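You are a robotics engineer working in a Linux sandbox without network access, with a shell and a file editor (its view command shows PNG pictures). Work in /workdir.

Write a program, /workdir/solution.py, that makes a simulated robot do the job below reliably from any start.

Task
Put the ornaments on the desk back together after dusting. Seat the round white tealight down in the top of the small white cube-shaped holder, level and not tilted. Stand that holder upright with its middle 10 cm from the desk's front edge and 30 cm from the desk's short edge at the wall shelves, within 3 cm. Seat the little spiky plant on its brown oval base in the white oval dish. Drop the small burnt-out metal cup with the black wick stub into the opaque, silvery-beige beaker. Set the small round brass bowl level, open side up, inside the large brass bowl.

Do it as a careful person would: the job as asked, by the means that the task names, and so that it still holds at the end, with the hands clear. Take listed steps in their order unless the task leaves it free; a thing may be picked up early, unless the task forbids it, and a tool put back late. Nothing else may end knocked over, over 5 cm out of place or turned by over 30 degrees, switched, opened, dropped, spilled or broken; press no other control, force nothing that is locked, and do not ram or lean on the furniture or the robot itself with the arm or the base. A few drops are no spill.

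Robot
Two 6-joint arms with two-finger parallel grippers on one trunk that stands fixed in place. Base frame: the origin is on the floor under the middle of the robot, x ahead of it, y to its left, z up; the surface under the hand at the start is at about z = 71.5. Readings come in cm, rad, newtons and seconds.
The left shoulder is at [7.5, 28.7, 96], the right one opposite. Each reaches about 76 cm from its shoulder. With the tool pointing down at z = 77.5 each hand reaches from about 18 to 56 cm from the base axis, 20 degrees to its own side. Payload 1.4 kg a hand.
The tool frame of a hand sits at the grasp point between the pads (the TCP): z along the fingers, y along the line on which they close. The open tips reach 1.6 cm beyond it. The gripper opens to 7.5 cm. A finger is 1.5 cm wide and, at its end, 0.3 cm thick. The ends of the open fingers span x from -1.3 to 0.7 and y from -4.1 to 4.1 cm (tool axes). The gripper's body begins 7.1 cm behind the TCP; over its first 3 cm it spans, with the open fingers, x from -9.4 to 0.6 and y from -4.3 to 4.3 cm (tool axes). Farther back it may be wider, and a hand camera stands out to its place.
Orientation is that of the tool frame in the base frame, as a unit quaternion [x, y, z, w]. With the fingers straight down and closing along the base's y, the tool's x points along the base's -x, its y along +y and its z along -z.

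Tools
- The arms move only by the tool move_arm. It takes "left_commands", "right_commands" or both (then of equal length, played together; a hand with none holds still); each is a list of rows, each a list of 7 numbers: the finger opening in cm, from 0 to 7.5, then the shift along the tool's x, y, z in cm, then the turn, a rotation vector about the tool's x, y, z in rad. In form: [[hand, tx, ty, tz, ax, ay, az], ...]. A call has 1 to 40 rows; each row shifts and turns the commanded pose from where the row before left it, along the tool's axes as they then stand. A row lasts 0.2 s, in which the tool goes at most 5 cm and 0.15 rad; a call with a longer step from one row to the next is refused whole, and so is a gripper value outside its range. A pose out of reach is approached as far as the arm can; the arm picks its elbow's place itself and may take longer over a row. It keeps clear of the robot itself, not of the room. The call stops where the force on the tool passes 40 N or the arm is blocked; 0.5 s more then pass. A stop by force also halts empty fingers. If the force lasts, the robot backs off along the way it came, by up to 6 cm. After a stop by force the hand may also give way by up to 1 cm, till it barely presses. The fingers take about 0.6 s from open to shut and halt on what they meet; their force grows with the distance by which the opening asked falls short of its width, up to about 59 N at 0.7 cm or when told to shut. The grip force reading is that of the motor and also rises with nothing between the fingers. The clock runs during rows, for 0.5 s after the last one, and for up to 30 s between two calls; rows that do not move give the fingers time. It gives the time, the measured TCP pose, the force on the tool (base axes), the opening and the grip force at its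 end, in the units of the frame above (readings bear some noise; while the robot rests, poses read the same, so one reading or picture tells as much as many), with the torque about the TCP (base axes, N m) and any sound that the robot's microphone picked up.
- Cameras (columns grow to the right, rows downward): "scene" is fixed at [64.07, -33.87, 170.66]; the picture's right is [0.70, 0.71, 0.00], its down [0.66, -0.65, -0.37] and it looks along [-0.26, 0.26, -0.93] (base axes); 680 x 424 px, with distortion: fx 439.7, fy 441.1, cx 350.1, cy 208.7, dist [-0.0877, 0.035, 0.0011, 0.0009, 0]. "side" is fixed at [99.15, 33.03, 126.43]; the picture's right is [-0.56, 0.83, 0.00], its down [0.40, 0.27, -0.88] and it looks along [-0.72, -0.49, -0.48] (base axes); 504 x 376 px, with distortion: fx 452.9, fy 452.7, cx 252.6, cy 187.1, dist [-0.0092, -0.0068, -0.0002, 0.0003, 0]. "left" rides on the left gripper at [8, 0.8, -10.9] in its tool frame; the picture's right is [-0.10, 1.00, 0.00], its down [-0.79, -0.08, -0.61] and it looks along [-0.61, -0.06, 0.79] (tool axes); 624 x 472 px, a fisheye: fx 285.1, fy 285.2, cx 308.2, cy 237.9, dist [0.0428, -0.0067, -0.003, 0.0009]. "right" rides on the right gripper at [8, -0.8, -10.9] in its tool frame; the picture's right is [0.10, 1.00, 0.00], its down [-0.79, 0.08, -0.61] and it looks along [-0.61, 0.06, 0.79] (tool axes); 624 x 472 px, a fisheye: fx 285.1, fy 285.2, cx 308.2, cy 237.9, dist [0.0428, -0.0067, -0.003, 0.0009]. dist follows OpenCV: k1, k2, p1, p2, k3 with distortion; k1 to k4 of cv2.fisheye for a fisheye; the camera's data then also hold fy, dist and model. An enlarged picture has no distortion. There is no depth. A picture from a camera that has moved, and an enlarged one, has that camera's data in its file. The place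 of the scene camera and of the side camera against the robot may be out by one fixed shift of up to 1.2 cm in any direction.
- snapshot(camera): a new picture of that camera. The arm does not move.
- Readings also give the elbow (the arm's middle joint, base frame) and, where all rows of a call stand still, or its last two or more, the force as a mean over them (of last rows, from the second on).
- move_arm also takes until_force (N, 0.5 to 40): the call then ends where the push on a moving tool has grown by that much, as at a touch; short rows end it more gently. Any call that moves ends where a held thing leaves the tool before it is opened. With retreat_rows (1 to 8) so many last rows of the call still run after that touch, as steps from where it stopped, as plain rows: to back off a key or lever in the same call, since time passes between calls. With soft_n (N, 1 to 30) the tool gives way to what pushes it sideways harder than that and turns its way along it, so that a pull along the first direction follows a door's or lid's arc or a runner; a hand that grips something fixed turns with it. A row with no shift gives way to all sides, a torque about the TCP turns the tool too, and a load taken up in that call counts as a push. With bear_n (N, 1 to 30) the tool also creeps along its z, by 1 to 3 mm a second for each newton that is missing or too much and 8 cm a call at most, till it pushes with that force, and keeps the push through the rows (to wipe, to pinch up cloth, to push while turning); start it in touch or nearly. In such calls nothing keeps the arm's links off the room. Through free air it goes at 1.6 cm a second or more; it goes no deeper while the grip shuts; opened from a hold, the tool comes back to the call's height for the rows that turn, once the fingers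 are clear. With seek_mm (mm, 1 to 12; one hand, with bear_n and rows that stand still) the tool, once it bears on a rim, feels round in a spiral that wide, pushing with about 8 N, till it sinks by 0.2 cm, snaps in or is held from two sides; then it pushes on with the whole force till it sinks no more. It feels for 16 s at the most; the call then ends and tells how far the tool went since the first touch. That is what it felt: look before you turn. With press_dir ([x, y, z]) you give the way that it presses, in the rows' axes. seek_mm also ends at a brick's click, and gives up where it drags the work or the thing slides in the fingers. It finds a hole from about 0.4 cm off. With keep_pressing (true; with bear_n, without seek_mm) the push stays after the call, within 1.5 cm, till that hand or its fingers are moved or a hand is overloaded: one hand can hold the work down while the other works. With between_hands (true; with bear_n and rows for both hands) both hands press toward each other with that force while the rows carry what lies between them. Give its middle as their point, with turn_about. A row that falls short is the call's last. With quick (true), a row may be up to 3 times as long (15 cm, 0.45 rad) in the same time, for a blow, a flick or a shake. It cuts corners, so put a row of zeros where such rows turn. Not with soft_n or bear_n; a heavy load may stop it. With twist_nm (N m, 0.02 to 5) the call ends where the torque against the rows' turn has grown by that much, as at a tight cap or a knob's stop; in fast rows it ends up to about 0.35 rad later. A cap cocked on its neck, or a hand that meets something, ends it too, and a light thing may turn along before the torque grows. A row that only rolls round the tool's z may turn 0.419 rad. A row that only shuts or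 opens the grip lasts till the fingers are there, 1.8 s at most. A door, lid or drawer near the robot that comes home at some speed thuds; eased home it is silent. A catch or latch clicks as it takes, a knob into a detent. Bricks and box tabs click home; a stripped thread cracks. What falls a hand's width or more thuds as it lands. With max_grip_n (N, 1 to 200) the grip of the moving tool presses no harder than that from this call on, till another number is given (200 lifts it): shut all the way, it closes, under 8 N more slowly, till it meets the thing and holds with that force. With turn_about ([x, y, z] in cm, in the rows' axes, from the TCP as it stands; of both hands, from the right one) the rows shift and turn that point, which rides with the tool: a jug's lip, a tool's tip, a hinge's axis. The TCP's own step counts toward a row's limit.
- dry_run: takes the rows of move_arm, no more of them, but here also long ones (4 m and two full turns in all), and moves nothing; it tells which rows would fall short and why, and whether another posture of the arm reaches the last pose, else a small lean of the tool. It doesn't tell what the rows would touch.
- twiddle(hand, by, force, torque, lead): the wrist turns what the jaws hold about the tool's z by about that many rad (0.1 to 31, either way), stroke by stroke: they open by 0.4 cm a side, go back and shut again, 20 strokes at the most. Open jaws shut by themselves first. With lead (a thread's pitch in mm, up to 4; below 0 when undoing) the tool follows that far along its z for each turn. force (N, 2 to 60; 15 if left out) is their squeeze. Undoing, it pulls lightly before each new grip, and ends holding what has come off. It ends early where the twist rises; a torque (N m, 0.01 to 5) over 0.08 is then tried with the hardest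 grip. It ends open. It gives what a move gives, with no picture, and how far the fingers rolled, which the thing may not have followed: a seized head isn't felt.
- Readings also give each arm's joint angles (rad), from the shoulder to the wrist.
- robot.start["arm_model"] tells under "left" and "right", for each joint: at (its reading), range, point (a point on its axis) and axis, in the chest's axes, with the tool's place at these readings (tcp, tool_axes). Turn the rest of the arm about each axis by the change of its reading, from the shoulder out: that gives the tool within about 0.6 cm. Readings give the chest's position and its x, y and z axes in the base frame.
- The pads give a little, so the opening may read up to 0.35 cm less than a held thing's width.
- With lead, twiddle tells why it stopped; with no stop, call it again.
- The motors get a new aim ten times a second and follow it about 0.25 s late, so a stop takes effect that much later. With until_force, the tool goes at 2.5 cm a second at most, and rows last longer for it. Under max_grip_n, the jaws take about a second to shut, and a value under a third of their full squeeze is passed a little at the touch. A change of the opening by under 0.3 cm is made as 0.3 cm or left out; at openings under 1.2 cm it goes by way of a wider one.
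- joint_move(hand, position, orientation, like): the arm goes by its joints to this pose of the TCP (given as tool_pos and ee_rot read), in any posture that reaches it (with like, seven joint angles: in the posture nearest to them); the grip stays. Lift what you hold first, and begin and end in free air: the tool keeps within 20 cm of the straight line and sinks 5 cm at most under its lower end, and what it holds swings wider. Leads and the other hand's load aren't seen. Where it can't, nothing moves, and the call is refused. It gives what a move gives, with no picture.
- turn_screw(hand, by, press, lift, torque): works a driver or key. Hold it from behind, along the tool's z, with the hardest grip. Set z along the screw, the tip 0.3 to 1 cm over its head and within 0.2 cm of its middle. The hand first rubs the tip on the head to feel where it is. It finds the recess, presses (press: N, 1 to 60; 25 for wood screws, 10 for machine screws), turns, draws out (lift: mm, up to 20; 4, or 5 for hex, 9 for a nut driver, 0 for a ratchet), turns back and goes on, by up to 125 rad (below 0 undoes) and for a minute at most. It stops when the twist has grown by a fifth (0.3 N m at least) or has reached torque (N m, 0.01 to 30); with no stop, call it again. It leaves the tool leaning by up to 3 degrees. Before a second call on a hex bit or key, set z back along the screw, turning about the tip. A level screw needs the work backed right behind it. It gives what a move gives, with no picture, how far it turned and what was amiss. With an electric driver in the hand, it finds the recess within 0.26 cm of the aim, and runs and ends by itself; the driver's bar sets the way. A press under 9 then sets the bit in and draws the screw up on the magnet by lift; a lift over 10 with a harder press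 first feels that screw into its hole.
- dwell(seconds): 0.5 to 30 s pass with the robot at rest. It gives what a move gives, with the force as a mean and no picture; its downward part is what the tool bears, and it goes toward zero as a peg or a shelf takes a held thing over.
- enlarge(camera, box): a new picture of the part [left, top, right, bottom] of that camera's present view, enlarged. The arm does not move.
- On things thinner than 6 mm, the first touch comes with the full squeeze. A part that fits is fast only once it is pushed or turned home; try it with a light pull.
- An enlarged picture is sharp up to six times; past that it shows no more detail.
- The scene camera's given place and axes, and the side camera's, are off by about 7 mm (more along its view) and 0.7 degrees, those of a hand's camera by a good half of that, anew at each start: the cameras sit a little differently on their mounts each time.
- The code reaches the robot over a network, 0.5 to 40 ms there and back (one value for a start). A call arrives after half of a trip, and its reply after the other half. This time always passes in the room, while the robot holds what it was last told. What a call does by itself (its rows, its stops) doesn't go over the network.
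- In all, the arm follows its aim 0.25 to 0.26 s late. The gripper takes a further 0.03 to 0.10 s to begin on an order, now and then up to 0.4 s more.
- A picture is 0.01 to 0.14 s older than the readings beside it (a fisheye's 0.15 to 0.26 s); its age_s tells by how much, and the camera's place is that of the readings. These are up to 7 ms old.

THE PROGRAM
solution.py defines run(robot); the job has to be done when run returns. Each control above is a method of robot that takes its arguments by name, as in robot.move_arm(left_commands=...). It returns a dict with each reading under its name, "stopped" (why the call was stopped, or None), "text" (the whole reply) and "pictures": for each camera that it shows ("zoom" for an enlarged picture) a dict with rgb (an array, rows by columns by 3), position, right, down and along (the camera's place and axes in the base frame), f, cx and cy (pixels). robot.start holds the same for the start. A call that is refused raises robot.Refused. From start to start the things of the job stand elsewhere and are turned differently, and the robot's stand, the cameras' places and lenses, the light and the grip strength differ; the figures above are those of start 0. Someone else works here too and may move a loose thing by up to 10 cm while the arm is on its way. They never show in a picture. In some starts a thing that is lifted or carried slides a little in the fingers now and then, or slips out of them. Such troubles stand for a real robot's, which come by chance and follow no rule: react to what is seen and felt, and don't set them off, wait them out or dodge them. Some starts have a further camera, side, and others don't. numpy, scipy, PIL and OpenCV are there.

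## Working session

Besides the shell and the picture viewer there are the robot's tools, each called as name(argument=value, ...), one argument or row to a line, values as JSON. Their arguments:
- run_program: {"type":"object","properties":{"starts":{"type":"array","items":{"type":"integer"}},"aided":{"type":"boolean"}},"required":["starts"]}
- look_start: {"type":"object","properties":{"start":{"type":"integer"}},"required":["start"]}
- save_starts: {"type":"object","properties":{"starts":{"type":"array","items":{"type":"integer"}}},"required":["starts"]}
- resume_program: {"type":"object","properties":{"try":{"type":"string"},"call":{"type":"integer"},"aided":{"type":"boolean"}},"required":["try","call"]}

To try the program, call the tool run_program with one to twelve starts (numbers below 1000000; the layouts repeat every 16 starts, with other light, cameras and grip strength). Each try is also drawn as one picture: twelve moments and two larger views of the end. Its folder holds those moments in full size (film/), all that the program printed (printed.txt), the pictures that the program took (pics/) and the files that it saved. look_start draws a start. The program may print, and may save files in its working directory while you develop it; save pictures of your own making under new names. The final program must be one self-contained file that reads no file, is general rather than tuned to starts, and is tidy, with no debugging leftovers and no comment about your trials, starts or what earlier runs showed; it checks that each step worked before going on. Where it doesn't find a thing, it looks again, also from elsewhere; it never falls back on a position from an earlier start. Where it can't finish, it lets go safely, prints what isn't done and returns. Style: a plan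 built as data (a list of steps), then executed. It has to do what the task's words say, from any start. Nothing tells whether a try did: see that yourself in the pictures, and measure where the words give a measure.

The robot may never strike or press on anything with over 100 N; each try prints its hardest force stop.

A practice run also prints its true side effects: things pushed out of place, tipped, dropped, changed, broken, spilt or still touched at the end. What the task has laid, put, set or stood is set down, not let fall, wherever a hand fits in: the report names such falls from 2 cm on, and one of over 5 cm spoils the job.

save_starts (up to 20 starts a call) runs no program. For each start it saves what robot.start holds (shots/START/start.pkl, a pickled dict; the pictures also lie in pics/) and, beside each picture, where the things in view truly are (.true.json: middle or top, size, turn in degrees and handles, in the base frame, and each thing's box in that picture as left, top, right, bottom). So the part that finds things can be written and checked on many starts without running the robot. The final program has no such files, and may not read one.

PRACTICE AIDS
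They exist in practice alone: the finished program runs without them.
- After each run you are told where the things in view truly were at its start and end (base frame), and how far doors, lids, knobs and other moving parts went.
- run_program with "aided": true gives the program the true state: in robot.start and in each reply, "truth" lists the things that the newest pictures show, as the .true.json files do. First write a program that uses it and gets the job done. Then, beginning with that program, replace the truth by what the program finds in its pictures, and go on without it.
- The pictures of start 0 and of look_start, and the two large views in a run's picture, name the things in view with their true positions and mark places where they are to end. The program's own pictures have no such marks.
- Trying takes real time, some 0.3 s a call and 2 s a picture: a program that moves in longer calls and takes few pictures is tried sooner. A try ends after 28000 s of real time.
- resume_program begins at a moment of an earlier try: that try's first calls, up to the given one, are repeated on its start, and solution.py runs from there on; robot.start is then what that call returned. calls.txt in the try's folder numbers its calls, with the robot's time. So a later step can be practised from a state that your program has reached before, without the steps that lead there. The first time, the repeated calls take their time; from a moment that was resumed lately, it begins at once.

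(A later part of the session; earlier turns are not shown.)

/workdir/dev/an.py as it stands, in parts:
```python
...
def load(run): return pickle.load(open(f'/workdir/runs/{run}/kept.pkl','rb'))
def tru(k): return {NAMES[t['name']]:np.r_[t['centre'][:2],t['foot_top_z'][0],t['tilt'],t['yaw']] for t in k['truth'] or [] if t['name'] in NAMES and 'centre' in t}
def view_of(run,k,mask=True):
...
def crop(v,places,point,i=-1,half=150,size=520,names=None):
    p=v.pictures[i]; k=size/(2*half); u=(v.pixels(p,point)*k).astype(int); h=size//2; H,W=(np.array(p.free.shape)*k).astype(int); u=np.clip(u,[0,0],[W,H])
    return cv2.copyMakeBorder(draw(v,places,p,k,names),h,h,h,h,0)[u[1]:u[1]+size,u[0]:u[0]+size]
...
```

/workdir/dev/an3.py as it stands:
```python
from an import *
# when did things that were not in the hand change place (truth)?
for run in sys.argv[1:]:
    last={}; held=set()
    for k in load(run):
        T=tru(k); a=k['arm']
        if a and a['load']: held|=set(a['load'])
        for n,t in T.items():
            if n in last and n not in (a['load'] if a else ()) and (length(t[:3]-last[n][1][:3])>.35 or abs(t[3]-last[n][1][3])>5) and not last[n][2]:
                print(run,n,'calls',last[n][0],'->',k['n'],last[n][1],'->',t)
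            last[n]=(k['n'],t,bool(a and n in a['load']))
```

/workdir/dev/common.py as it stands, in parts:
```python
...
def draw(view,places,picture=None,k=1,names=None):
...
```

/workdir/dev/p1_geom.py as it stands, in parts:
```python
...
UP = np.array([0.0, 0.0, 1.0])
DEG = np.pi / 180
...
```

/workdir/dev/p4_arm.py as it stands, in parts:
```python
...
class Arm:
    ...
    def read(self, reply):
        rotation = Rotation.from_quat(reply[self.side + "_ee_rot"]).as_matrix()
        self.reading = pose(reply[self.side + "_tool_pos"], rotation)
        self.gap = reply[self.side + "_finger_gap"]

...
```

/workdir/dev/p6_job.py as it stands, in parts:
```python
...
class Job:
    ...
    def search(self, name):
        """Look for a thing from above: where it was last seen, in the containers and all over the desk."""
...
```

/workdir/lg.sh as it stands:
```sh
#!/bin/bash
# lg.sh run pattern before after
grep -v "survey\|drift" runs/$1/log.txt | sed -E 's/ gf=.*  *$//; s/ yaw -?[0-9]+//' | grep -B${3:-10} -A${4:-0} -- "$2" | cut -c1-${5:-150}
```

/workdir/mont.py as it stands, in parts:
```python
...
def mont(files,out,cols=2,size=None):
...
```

run_program(
  starts=[1,5,8,13,14,15,16,18],
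  aided=true,
)

```text
start 1: the program ran to its end; ended at 358 s after 263 calls; force stops 0; side effects: none; picture: runs/009_start1/film.png
truly, at the start (base frame, cm): tealight middle [59.3, -3.3, 72.3], turned -123.0 degrees; tealight holder top [37.7, -1.6, 75.3], turned 68.0 degrees; tealight holder middle [37.7, -1.6, 74.5], turned 68.0 degrees; desk top [76.5, -40.0, 71.5], turned -90.0 degrees; air plant middle [39.0, 22.5, 77.2], turned -160.0 degrees; white dish top [54.8, 21.9, 72.1], turned 71.0 degrees; spent tealight middle [42.6, -11.4, 72.3], turned 75.0 degrees; candle glass middle [55.7, -12.1, 76.2], turned 172.0 degrees; small metal bowl middle [39.7, -27.5, 74.2], turned -180.0 degrees; metal bowl top [63.0, -29.0, 71.9], turned -90.0 degrees; oval dish middle [54.8, 21.9, 74.3], turned 71.0 degrees; large metal bowl middle [63.0, -29.0, 75.2], turned -90.0 degrees
truly, at the end (base frame, cm): tealight middle [43.8, 4.9, 76.1], turned 153.0 degrees; tealight holder top [43.9, 5.1, 75.3], turned 46.0 degrees; tealight holder middle [43.9, 5.1, 74.5], turned 46.0 degrees; desk top [76.5, -40.0, 71.5], turned -90.0 degrees; air plant middle [55.2, 21.9, 77.8], turned 67.0 degrees; white dish top [54.8, 21.9, 72.1], turned 71.0 degrees; spent tealight middle [55.5, -12.2, 73.1], turned 16.0 degrees; candle glass middle [55.7, -12.1, 76.2], turned 172.0 degrees; small metal bowl middle [64.2, -29.1, 74.6], turned -123.0 degrees; metal bowl top [63.0, -29.0, 71.9], turned -90.0 degrees
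Setback: the hand stays 6.9 cm from its aim
All done.

start 5: the program ran to its end; ended at 268 s after 221 calls; force stops 0; side effects: none; picture: runs/009_start5/film.png
truly, at the start (base frame, cm): tealight middle [46.3, 10.5, 72.3], turned 78.0 degrees; tealight holder top [33.5, -1.5, 75.3], turned -16.0 degrees; tealight holder middle [33.5, -1.5, 74.5], turned -16.0 degrees; desk top [66.5, -35.0, 71.5], turned -90.0 degrees; air plant middle [32.0, 30.0, 77.2], turned 105.0 degrees; white dish top [44.4, 25.0, 72.1], turned -80.0 degrees; spent tealight middle [31.8, -9.5, 72.3], turned -116.0 degrees; candle glass middle [44.6, -2.1, 76.2], turned -37.0 degrees; small metal bowl middle [33.5, -30.5, 74.2], turned 89.0 degrees; metal bowl top [53.0, -24.0, 71.9], turned -90.0 degrees; oval dish middle [44.4, 25.0, 74.3], turned -80.0 degrees; large metal bowl middle [53.0, -24.0, 75.2], turned -90.0 degrees; massage ball middle [61.0, 7.0, 75.2], turned -90.0 degrees; massage ball middle [61.0, -1.0, 75.2], turned -90.0 degrees; dumbbell middle [64.0, 20.0, 74.1], turned 5.0 degrees; ball tray middle [61.0, 3.0, 73.0], turned -90.0 degrees
truly, at the end (base frame, cm): tealight middle [34.7, 9.9, 76.1], turned 161.0 degrees; tealight holder top [34.5, 10.0, 75.3], turned 31.0 degrees; tealight holder middle [34.5, 10.0, 74.5], turned 31.0 degrees; desk top [66.5, -35.0, 71.5], turned -90.0 degrees; air plant middle [44.4, 25.0, 77.8], turned 107.0 degrees; spent tealight middle [44.5, -2.1, 73.1], turned -175.0 degrees; candle glass middle [44.6, -2.1, 76.2], turned -37.0 degrees; small metal bowl middle [53.2, -23.8, 74.6], turned 50.0 degrees; metal bowl top [53.0, -24.0, 71.9], turned -90.0 degrees; timer dial middle [35.4,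 -76.6, 75.9], turned to 0.0 degrees (shut 0.0, open 270.0); stretch timer middle [35.0, -80.0, 73.3], turned -90.0 degrees
truly, parts that move: timer dial turns from 0 (shut) to 270 (open) degrees: 0 at the start, 0 to 0 on the way, 0 at the end
All done.

start 8: the program ran to its end; ended at 278 s after 215 calls; force stops 0; side effects: none; picture: runs/009_start8/film.png
truly, at the start (base frame, cm): tealight middle [56.2, 16.5, 72.3], turned -69.0 degrees; tealight holder top [43.9, 3.5, 75.3], turned -22.0 degrees; tealight holder middle [43.9, 3.5, 74.5], turned -22.0 degrees; desk top [76.5, -30.0, 71.5], turned -90.0 degrees; air plant middle [38.9, 29.3, 77.2], turned -1.0 degrees; white dish top [51.7, 31.5, 72.1], turned -95.0 degrees; spent tealight middle [38.3, -7.7, 72.3], turned -14.0 degrees; candle glass middle [55.4, -0.3, 76.2], turned 33.0 degrees; small metal bowl middle [40.1, -24.3, 74.2], turned -87.0 degrees; metal bowl top [61.4, -19.2, 71.9], turned -174.0 degrees; oval dish middle [51.7, 31.5, 74.3], turned -95.0 degrees
truly, at the end (base frame, cm): tealight middle [44.0, 14.9, 76.1], turned 104.0 degrees; tealight holder top [43.9, 15.1, 75.3], turned 150.0 degrees; tealight holder middle [43.9, 15.1, 74.5], turned 150.0 degrees; desk top [76.5, -30.0, 71.5], turned -90.0 degrees; air plant middle [51.9, 31.1, 77.8], turned -89.0 degrees; spent tealight middle [55.3, -0.5, 73.1], turned 38.0 degrees; candle glass middle [55.4, -0.3, 76.2], turned 33.0 degrees; small metal bowl middle [62.2, -19.2, 74.6], turned -15.0 degrees; metal bowl top [61.4, -19.2, 71.9], turned -174.0 degrees; timer dial middle [45.4, -71.6, 75.9], turned to 0.0 degrees (shut 0.0, open 270.0); stretch timer middle [45.0, -75.0, 73.3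], turned -90.0 degrees
truly, parts that move: timer dial turns from 0 (shut) to 270 (open) degrees: 0 at the start, 0 to 0 on the way, 0 at the end
All done.

start 13: the program ran to its end; ended at 309 s after 248 calls; force stops 0; side effects: none; picture: runs/009_start13/film.png
truly, at the start (base frame, cm): tealight middle [43.8, -4.3, 72.3], turned 103.0 degrees; tealight holder top [37.3, 6.5, 75.3], turned 90.0 degrees; tealight holder middle [37.3, 6.5, 74.5], turned 90.0 degrees; desk top [76.5, -35.0, 71.5], turned -90.0 degrees; air plant middle [42.0, 27.2, 77.2], turned -141.0 degrees; white dish top [55.0, 20.0, 72.1], turned -90.0 degrees; spent tealight middle [36.6, -3.3, 72.3], turned -5.0 degrees; candle glass middle [56.1, 1.0, 76.2], turned -76.0 degrees; small metal bowl middle [42.5, -24.0, 74.2], turned -90.0 degrees; metal bowl top [63.0, -24.0, 71.9], turned -90.0 degrees; oval dish middle [55.0, 20.0, 74.3], turned -90.0 degrees; large metal bowl middle [63.0, -24.0, 75.2], turned -90.0 degrees
truly, at the end (base frame, cm): tealight middle [44.2, 10.1, 76.1], turned -84.0 degrees; tealight holder top [44.1, 9.9, 75.3], turned 59.0 degrees; tealight holder middle [44.1, 9.9, 74.5], turned 59.0 degrees; desk top [76.5, -35.0, 71.5], turned -90.0 degrees; air plant middle [55.5, 19.7, 77.8], turned -81.0 degrees; spent tealight middle [55.8, 1.2, 73.1], turned 48.0 degrees; candle glass middle [56.1, 1.0, 76.2], turned -76.0 degrees; small metal bowl middle [64.2, -23.7, 74.6], turned -39.0 degrees; metal bowl top [63.0, -24.0, 71.9], turned -90.0 degrees; timer dial middle [45.4, -76.6, 75.9], turned to 0.0 degrees (shut 0.0, open 270.0)
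truly, parts that move: timer dial turns from 0 (shut) to 270 (open) degrees: 0 at the start, 0 to 0 on the way, 0 at the end
All done.

start 14: the program ran to its end; ended at 329 s after 260 calls; force stops 0; side effects: none; picture: runs/009_start14/film.png
truly, at the start (base frame, cm): tealight middle [31.0, 6.5, 72.3], turned 2.0 degrees; tealight holder top [29.9, -2.8, 75.3], turned 62.0 degrees; tealight holder middle [29.9, -2.8, 74.5], turned 62.0 degrees; desk top [66.5, -35.0, 71.5], turned -90.0 degrees; air plant middle [32.3, 32.0, 77.2], turned 135.0 degrees; white dish top [45.0, 20.0, 72.1], turned -90.0 degrees; spent tealight middle [28.4, -11.5, 72.3], turned 2.0 degrees; candle glass middle [39.7, -5.2, 76.2], turned 92.0 degrees; small metal bowl middle [29.6, -33.0, 74.2], turned -89.0 degrees; metal bowl top [53.0, -24.0, 71.9], turned -90.0 degrees; large metal bowl middle [53.0, -24.0, 75.2], turned -90.0 degrees; oval dish middle [45.0, 20.0, 74.3], turned -90.0 degrees; massage ball middle [61.0, -1.0, 75.2], turned -90.0 degrees; ball tray middle [61.0, 3.0, 73.0], turned -90.0 degrees; massage ball middle [61.0, 7.0, 75.2], turned -90.0 degrees
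truly, at the end (base frame, cm): tealight middle [33.8, 10.2, 76.1], turned -171.0 degrees; tealight holder top [33.9, 10.3, 75.3], turned 76.0 degrees; tealight holder middle [33.9, 10.3, 74.5], turned 76.0 degrees; desk top [66.5, -35.0, 71.5], turned -90.0 degrees; air plant middle [45.0, 20.0, 77.8], turned 88.0 degrees; white dish top [45.0, 20.0, 72.1], turned -90.0 degrees; spent tealight middle [39.5, -5.1, 73.1], turned 40.0 degrees; candle glass middle [39.7, -5.2, 76.2], turned 92.0 degrees; small metal bowl middle [53.4, -23.7, 74.6], turned -129.0 degrees; metal bowl top [53.0, -24.0, 71.9], turned -90.0 degrees; timer dial middle [35.4, -76.6, 75.9], turned to 0.0 degrees (shut 0.0, open 270.0); stretch timer middle [35.0, -80.0, 73.3], turned -90.0 degrees; start key middle [33.7, -84.5, 75.1], slid to -0.0 (shut 0.0, open 0.2)
truly, parts that move: timer dial turns from 0 (shut) to 270 (open) degrees: 0 at the start, 0 to 0 on the way, 0 at the end; start key slides from 0 (shut) to 2 (open) mm: -0 at the start, -0 to -0 on the way, -0 at the end
All done.

start 15: the program ran to its end; ended at 295 s after 253 calls; force stops 0; side effects: none; picture: runs/009_start15/film.png
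truly, at the start (base frame, cm): tealight middle [43.0, 12.4, 72.3], turned -98.0 degrees; tealight holder top [41.8, 1.8, 75.3], turned 22.0 degrees; tealight holder middle [41.8, 1.8, 74.5], turned 22.0 degrees; desk top [76.5, -35.0, 71.5], turned -90.0 degrees; air plant middle [38.9, 28.7, 77.2], turned 53.0 degrees; white dish top [55.9, 14.2, 72.1], turned 93.0 degrees; spent tealight middle [45.4, -7.4, 72.3], turned 14.0 degrees; candle glass middle [54.7, -4.7, 76.2], turned 109.0 degrees; small metal bowl middle [41.8, -22.0, 74.2], turned -75.0 degrees; metal bowl top [63.0, -24.0, 71.9], turned -90.0 degrees; oval dish middle [55.9, 14.2, 74.3], turned 93.0 degrees; large metal bowl middle [63.0, -24.0, 75.2], turned -90.0 degrees
truly, at the end (base frame, cm): tealight middle [44.3, 10.1, 76.1], turned -31.0 degrees; tealight holder top [44.2, 10.0, 75.3], turned 105.0 degrees; tealight holder middle [44.2, 10.0, 74.5], turned 105.0 degrees; desk top [76.5, -35.0, 71.5], turned -90.0 degrees; air plant middle [55.5, 14.4, 77.8], turned -81.0 degrees; spent tealight middle [54.3, -5.0, 73.1], turned 23.0 degrees; candle glass middle [54.7, -4.7, 76.2], turned 109.0 degrees; small metal bowl middle [63.8, -23.9, 74.6], turned -20.0 degrees; metal bowl top [63.0, -24.0, 71.9], turned -90.0 degrees; timer dial middle [45.4, -76.6, 75.9], turned to 0.0 degrees (shut 0.0, open 270.0)
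truly, parts that move: timer dial turns from 0 (shut) to 270 (open) degrees: 0 at the start, 0 to 0 on the way, 0 at the end
All done.

start 16: the program ran to its end; ended at 288 s after 225 calls; force stops 0; side effects: none; picture: runs/009_start16/film.png
truly, at the start (base frame, cm): tealight middle [51.4, 0.8, 72.3], turned 65.0 degrees; tealight holder top [33.1, -0.3, 75.3], turned -137.0 degrees; tealight holder middle [33.1, -0.3, 74.5], turned -137.0 degrees; desk top [71.5, -40.0, 71.5], turned -90.0 degrees; air plant middle [33.7, 16.9, 77.2], turned -164.0 degrees; white dish top [50.0, 15.0, 72.1], turned -90.0 degrees; spent tealight middle [34.6, -14.8, 72.3], turned 110.0 degrees; candle glass middle [48.0, -10.8, 76.2], turned 127.0 degrees; small metal bowl middle [35.4, -41.9, 74.2], turned -177.0 degrees; metal bowl top [58.0, -29.0, 71.9], turned -90.0 degrees; large metal bowl middle [58.0, -29.0, 75.2], turned -90.0 degrees; oval dish middle [50.0, 15.0, 74.3], turned -90.0 degrees
truly, at the end (base frame, cm): tealight middle [39.3, 5.1, 76.1], turned -30.0 degrees; tealight holder top [39.2, 5.2, 75.3], turned 45.0 degrees; tealight holder middle [39.2, 5.2, 74.5], turned 45.0 degrees; desk top [71.5, -40.0, 71.5], turned -90.0 degrees; air plant middle [50.2, 14.5, 77.8], turned -88.0 degrees; white dish top [50.0, 15.0, 72.1], turned -90.0 degrees; spent tealight middle [47.9, -10.8, 73.1], turned -63.0 degrees; candle glass middle [48.0, -10.8, 76.2], turned 127.0 degrees; small metal bowl middle [59.1, -29.1, 74.6], turned -113.0 degrees; metal bowl top [58.0, -29.0, 71.9], turned -90.0 degrees
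All done.

start 18: the program ran to its end; ended at 288 s after 235 calls; force stops 0; side effects: none; picture: runs/009_start18/film.png
truly, at the start (base frame, cm): tealight middle [42.0, -10.5, 72.3], turned 64.0 degrees; tealight holder top [39.6, -3.7, 75.3], turned 178.0 degrees; tealight holder middle [39.6, -3.7, 74.5], turned 178.0 degrees; desk top [71.5, -35.0, 71.5], turned -90.0 degrees; air plant middle [33.4, 30.6, 77.2], turned 90.0 degrees; white dish top [51.3, 12.9, 72.1], turned 92.0 degrees; spent tealight middle [35.6, -12.5, 72.3], turned -100.0 degrees; candle glass middle [54.1, -3.8, 76.2], turned 7.0 degrees; small metal bowl middle [36.5, -33.0, 74.2], turned 6.0 degrees; metal bowl top [58.0, -24.0, 71.9], turned -90.0 degrees; oval dish middle [51.3, 12.9, 74.3], turned 92.0 degrees; large metal bowl middle [58.0, -24.0, 75.2], turned -90.0 degrees; massage ball middle [66.0, 7.0, 75.2], turned -90.0 degrees
truly, at the end (base frame, cm): tealight middle [39.0, 10.9, 76.1], turned -26.0 degrees; tealight holder top [39.0, 10.9, 75.3], turned -89.0 degrees; tealight holder middle [39.0, 10.9, 74.5], turned -89.0 degrees; desk top [71.5, -35.0, 71.5], turned -90.0 degrees; air plant middle [50.2, 12.9, 77.8], turned -89.0 degrees; spent tealight middle [54.1, -3.9, 73.1], turned -28.0 degrees; candle glass middle [54.1, -3.8, 76.2], turned 7.0 degrees; small metal bowl middle [59.2, -23.9, 74.6], turned 75.0 degrees; metal bowl top [58.0, -24.0, 71.9], turned -90.0 degrees; timer dial middle [40.4, -76.6, 75.9], turned to 0.0 degrees (shut 0.0, open 270.0)
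truly, parts that move: timer dial turns from 0 (shut) to 270 (open) degrees: 0 at the start, 0 to 0 on the way, 0 at the end
All done.
```

```bash
cd /workdir; cat > sm.py <<'E'
import sys,glob,re,os
sys.path.insert(0,'/workdir/dev')
from an import *
# one line per run: inspections, final truth, troubles
for d in sorted(glob.glob(f'runs/{sys.argv[1]}_start*'),key=lambda d:int(d.split('start')[1])):
    L=open(d+'/log.txt').read().splitlines(); out=[]
    for i,l in enumerate(L):
        if ' inspect ' in l:
            f=[x for x in L[max(0,i-2):i] if 'find_near' in x]; m=re.findall(r'[\d.]+',l.split('inspect')[1])
            out.append('/'.join(re.search(r' (\d\.\d\d) ',x).group(1)[1:] for x in f)+f"({float(m[0]):.1f},{float(m[1]):.1f},{float(m[2])/DEG:.0f})")
    T={}
    for k in load(os.path.basename(d)): T.update(tru(k))
    print(d[9:].ljust(8),' '.join(out),'| tilt',[int(T[n][3]) for n in ('tealight','holder','plant','burnt-out cup','small bowl') if n in T],L[-1].split('s ',1)[-1])
    for l in L:
        if 'TROUBLE' in l or 'MOVED' in l or 'Error' in l: print('     ',l[:150])
E
python sm.py 009; ./lg.sh 009_start1 TROUBLE 22 0
```

```text
start1   .99(0.1,0.3,1) .68/.88(0.2,0.0,0) .62(0.2,0.2,3) .98(0.2,0.0,2) .99(1.0,0.0,1) | tilt [0, 0, 0, 0, 0] real 628.75 cpu 76.93
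      #22 28s TROUBLE the hand stays 6.9 cm from its aim
      #38 56s MOVED the tealight was moved
start5   .97(0.1,0.3,1) .74/.97(0.5,0.0,0) .59(0.2,0.1,2) .98(0.0,0.1,1) .99(0.6,0.0,2) | tilt [0, 0, 0, 0, 0] real 491.20 cpu 57.04
start8   .98(0.2,0.2,3) .65/.94(0.3,0.0,0) .61(0.1,0.3,5) .50(0.2,0.2,2) .98(0.7,0.0,1) | tilt [0, 0, 0, 0, 0] real 528.55 cpu 55.28
start13  .98(0.2,0.2,2) .68/.86(0.2,0.0,0) .59(0.6,0.1,0) .73(0.1,0.2,7) .99(1.2,0.0,2) | tilt [0, 0, 0, 0, 0] real 571.55 cpu 58.00
start14  .94(0.0,0.2,1) .69/.99(0.3,0.0,0) .60(0.2,0.2,2) .95(0.4,0.1,1) .99(0.7,0.0,2) | tilt [0, 0, 0, 0, 0] real 577.20 cpu 62.01
      #121 166s MOVED the plant was moved
start15  .97(0.0,0.3,1) .69/.99(0.5,0.0,0) .61(0.7,0.1,1) .58(0.3,0.0,5) .99(0.7,0.1,1) | tilt [0, 0, 0, 0, 0] real 546.27 cpu 60.00
start16  .82(0.1,0.0,1) .66/.93(0.4,0.0,0) .60(0.5,0.3,4) .92(0.7,0.0,1) .99(1.0,0.1,1) | tilt [0, 0, 0, 0, 0] real 524.48 cpu 58.20
start18  .98(0.3,0.5,1) .66/.93(0.5,0.0,0) .54(1.0,0.4,4) .56(0.2,0.2,4) .97(1.0,0.0,2) | tilt [0, 0, 0, 0, 0] real 546.17 cpu 62.06
   m1 l n=18 g=7.5 d=[-12.35  40.04  -1.8 ] pos=[17.8, 51.93, 102.13] F=[-0.8, -3.8, -2.0] gap=7.51
   m2 r n=16 g=7.5 d=[ -6.36 -33.49  -2.02] pos=[17.97, -51.97, 101.91] F=[-1.5, 4.3, -2.6] gap=7.51
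#9 8s grip left 5 3.66
#9 8s grip left 5 3.66
   m10 l n=1 g=7.5 d=[0. 0. 0.] pos=[17.81, 51.97, 102.15] F=[0.2, -3.0, -1.7] gap=7.51
   m11 l n=26 g=7.5 d=[-14.67 -56.87  26.93] pos=[59.02, -4.0, 87.66] F=[-5.1, 3.7, -0.8] gap=7.51
#12 22s locate [0.58 0.86] {large:0.82 small:0.95 beake:0.86 teali:0.88}
   m13 l n=11 g=5.8 d=[ 6.37 -0.35  6.41] pos=[59.04, -3.95, 87.13] F=[-3.4, 2.0, -0.6] gap=5.8
#14 23s locate [0.85 0.85] {large:0.81 small:0.92 beake:0.83 teali:0.89}
#14 23s close_in stopped in row 2 (left hand): the force on the tool changed by as much as was asked; the commanded pose now lies on the row's line, a
   m15 l n=10 g=5.8 d=[ 6.31 -0.31  6.32] pos=[59.04, -3.87, 86.74] F=[-3.9, 2.4, -0.8] gap=5.8
#16 24s locate [0.86 0.85] {large:0.80 small:0.93 beake:0.88 teali:0.88}
#16 24s close_in stopped in row 2 (left hand): the force on the tool changed by as much as was asked; the commanded pose now lies on the row's line, a
   m17 l n=10 g=5.8 d=[ 6.02 -0.27  6.04] pos=[58.87, -3.86, 86.02] F=[-4.3, 1.7, -0.7] gap=5.8
#18 26s locate [0.87 0.86] {large:0.85 small:0.96 beake:0.85 teali:0.88}
#18 26s close_in stopped in row 1 (left hand): the force on the tool changed by as much as was asked; the commanded pose now lies on the row's line, a
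   m19 l n=9 g=5.8 d=[ 5.41 -0.22  5.6 ] pos=[58.98, -3.88, 85.83] F=[-2.9, 1.7, 0.2] gap=5.8
#20 27s locate [0.84 0.85] {large:0.81 small:0.94 beake:0.84 teali:0.86}
#20 27s close_in stopped in row 2 (left hand): the force on the tool changed by as much as was asked; the commanded pose now lies on the row's line, a
   m21 l n=9 g=5.8 d=[ 5.42 -0.15  5.37] pos=[58.93, -3.89, 85.12] F=[1.5, -0.9, -1.7] gap=5.8
#22 28s locate [0.84 0.85] {large:0.86 small:0.94 beake:0.85 teali:0.84}
#22 28s close_in stopped in row 1 (left hand): the force on the tool changed by as much as was asked; the commanded pose now lies on the row's line, a
#22 28s TROUBLE the hand stays 6.9 cm from its aim
```

```bash
cd /workdir && python dev/an3.py 009_start1 009_start14 009_start18 009_start13 009_start16 009_start15 | cut -c1-150; ./lg.sh 009_start1 MOVED 8 24 | cut -c1-135;  ./lg.sh 009_start14 MOVED 9 1; grep -c "changed by as much" runs/009*/log.txt | tr '\n' ' '
```

```text
009_start1 tealight calls 35 -> 38 [  59.3   -3.3   71.5    0.  -123. ] -> [  62.2    5.7   71.5    0.  -126. ]
009_start14 plant calls 119 -> 121 [ 32.3  32.   71.5   0.  135. ] -> [ 38.   34.1  71.5   0.  136. ]
009_start18 holder calls 43 -> 48 [ 39.6  -3.7  71.5   0.  178. ] -> [ 39.8  -4.1  71.5   0.  170. ]
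009_start16 tealight calls 36 -> 39 [51.4  0.8 71.5  0.  65. ] -> [50.9  0.7 71.5  0.  67. ]
009_start16 small bowl calls 196 -> 198 [  35.4  -41.9   71.5    0.  -177. ] -> [  35.8  -42.1   71.2    2.  -173. ]
009_start15 plant calls 129 -> 131 [38.9 28.7 71.5  0.  53. ] -> [38.6 28.9 71.5  0.  52. ]
#32 38s grip left 5 3.30
   m33 l n=1 g=7.5 d=[0. 0. 0.] pos=[18.03, 52.02, 102.19] F=[-1.8, -3.8, -2.7] gap=7.51
   m34 l n=26 g=7.5 d=[-14.67 -56.05  25.9 ] pos=[58.48, -3.24, 88.73] F=[-0.5, 0.5, 2.5] gap=7.51
#35 50s locate [0.55 0.85] {large:0.86 small:0.93 beake:0.85 teali:0.83}
   m36 l n=11 g=5.8 d=[ 5.67 -0.56  6.98] pos=[58.59, -4.19, 79.84] F=[3.6, -2.5, 1.0] gap=5.8
   m37 l n=3 g=5.8 d=[1.62 0.27 0.88] pos=[58.06, -3.71, 77.84] F=[0.6, -1.2, 1.4] gap=5.8
#38 56s locate [0.54 0.55] {small:0.77 beake:0.63 burnt:0.96 teali:0.22}
#38 56s find_near tealight 0.62 [60.2   3.88 71.5 ] tilt 0.0
#38 56s MOVED the tealight was moved
#38 56s grip left 5 5.36
   m39 l n=1 g=7.5 d=[0. 0. 0.] pos=[57.81, -3.61, 77.35] F=[-4.9, 3.1, 0.9] gap=7.51
   m40 l n=12 g=7.5 d=[-4.02  8.36 -8.2 ] pos=[58.97, 5.21, 84.91] F=[6.3, -3.4, -1.5] gap=7.51
#41 61s locate [0.58 0.63] {large:0.63 dish:0.20 beake:0.83 teali:0.61}
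#41 61s find_near dish 0.43 [52.36 20.15 71.5 ] tilt 0.0
   m42 l n=8 g=5.8 d=[2.61 0.44 6.28] pos=[59.0, 5.21, 84.91] F=[-0.1, 0.4, 0.0] gap=5.8
#43 66s locate [0.64 0.64] {large:0.57 dish:0.20 beake:0.82 teali:0.68}
#43 66s find_near dish 0.44 [52.45 20.19 71.5 ] tilt 0.0
#43 66s close_in stopped in row 2 (left hand): the force on the tool changed by as much as was asked; the commanded pose now lies on th
   m44 l n=8 g=5.8 d=[2.59 0.31 6.46] pos=[59.23, 5.27, 83.59] F=[3.3, -0.6, -2.5] gap=5.8
#45 70s locate [0.64 0.64] {large:0.57 dish:0.22 beake:0.85 teali:0.67}
#45 70s find_near dish 0.44 [52.58 20.16 71.5 ] tilt 0.0
#45 70s close_in stopped in row 3 (left hand): the force on the tool changed by as much as was asked; the commanded pose now lies on th
   m46 l n=7 g=5.8 d=[1.82 0.33 5.32] pos=[59.39, 5.27, 83.61] F=[-2.6, 0.7, 0.2] gap=5.8
#47 74s locate [0.63 0.64] {large:0.62 dish:0.22 beake:0.84 teali:0.64}
#47 74s find_near dish 0.43 [52.68 20.18 71.5 ] tilt 0.0
#47 74s close_in stopped in row 2 (left hand): the force on the tool changed by as much as was asked; the commanded pose now lies on th
   m48 l n=7 g=5.8 d=[2.01 0.3  5.26] pos=[61.14, 5.09, 78.78] F=[-4.8, 1.3, 1.0] gap=5.8
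#49 80s locate [0.65 0.67] {dish:0.42 beake:0.83 teali:0.72}
#49 80s close_in None [-0.11  0.24 -0.5 ] 2.20
   m50 l n=5 g=5.8 d=[1.95 0.15 2.28] pos=[61.48, 4.85, 76.18] F=[-2.0, 0.7, 2.4] gap=5.8
   m51 l n=4 g=5.8 d=[1.62 0.43 1.11] pos=[61.21, 5.03, 74.22] F=[-1.3, -0.3, 2.7] gap=5.8
   m52 l n=2 g=5.8 d=[ 0.13  0.27 -0.19] pos=[61.01, 5.25, 73.88] F=[4.4, -2.2, 1.4] gap=5.8
   m53 l n=2 g=5.8 d=[-0.26  0.08 -0.3 ] pos=[61.01, 5.28, 73.9] F=[5.5, -3.5, -1.3] gap=5.81
   m109 l n=18 g=7.5 d=[-24.74  34.67 -12.66] pos=[17.7, 51.75, 101.88] F=[-2.0, -2.8, -3.0] gap=7.48
#116 150s grip left 1 8.27
#116 150s grip left 1 8.27
   m117 l n=1 g=7.5 d=[0. 0. 0.] pos=[17.71, 51.77, 101.89] F=[-0.7, -2.2, -1.5] gap=7.48
   m118 l n=22 g=7.5 d=[ -9.7  -18.99  12.46] pos=[31.9, 32.09, 88.72] F=[-0.8, -0.1, 1.5] gap=7.48
#119 162s locate [0.51 0.82] {desk:0.97 small:0.91 dish:0.85 plant:0.71 burnt:0.72}
   m120 l n=10 g=7.5 d=[-1.68 -0.18  8.63] pos=[31.96, 32.53, 84.31] F=[0.7, -1.3, 0.5] gap=7.48
#121 166s locate [0.66 0.66] {desk:0.94 small:0.90 dish:0.83 plant:0.07 burnt:0.82}
#121 166s find_near plant 0.59 [37.26 33.03 71.5 ] tilt 0.0
#121 166s MOVED the plant was moved
#121 166s grip left 1 7.63
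runs/009_start1/log.txt:24 runs/009_start13/log.txt:2 runs/009_start14/log.txt:1 runs/009_start15/log.txt:2 runs/009_start16/log.txt:0 runs/009_start18/log.txt:8 runs/009_start5/log.txt:0 runs/009_start8/log.txt:2 
```

```bash
cd /workdir && cat > dev/t17.py <<'E'
from an import *
# overlays: args run:n[:thing] ...
ims=[]
for arg in sys.argv[1:]:
    run,n,*name=arg.split(':'); K=load(run); k=[q for q in K if q['n']<=int(n)][-1]; v=view_of(run,k); pl=dict(k['places'])
    for m,h in (k['arm']['load'] if k['arm'] else {}).items(): pl[m]=k['arm']['tool']@h
    if name:
        nm=[x for x in pl if x.startswith(name[0])][0]
        ims.append(crop(v,pl,pl[nm][:3,3]+UP,half=int(name[1]) if name[1:] else 150,size=480))
    else: ims.append(cv2.resize(draw(v,pl),(640,480)))
W=max(i.shape[1] for i in ims); ims=[cv2.copyMakeBorder(i,0,0,0,W-i.shape[1],0) for i in ims]
mont(ims,'pics/a.png',3 if W<500 else 2)
E
for s in 8 15 18 13; do grep "find_near burnt" runs/009_start$s/log.txt; done; python dev/t17.py 009_start1:41 009_start1:49; grep -h "survey dish" runs/009_start1/log.txt | head -2
```

```text
#175 227s find_near burnt-out cup 0.50 [54.68 -1.36 72.51] yaw 53 tilt 2.0
#194 231s find_near burnt-out cup 0.58 [55.43 -5.42 72.26] yaw -0 tilt 4.3
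#184 231s find_near burnt-out cup 0.56 [54.61 -2.16 72.48] yaw 0 tilt 3.8
#198 253s find_near burnt-out cup 0.73 [54.77  1.19 72.14] yaw 0 tilt 7.3
#9 8s survey dish 0.81 [54.32 20.39 71.5 ] yaw 71 tilt 0.0
#32 38s survey dish 0.83 [54.4  20.61 71.5 ] yaw 72 tilt 0.0
```

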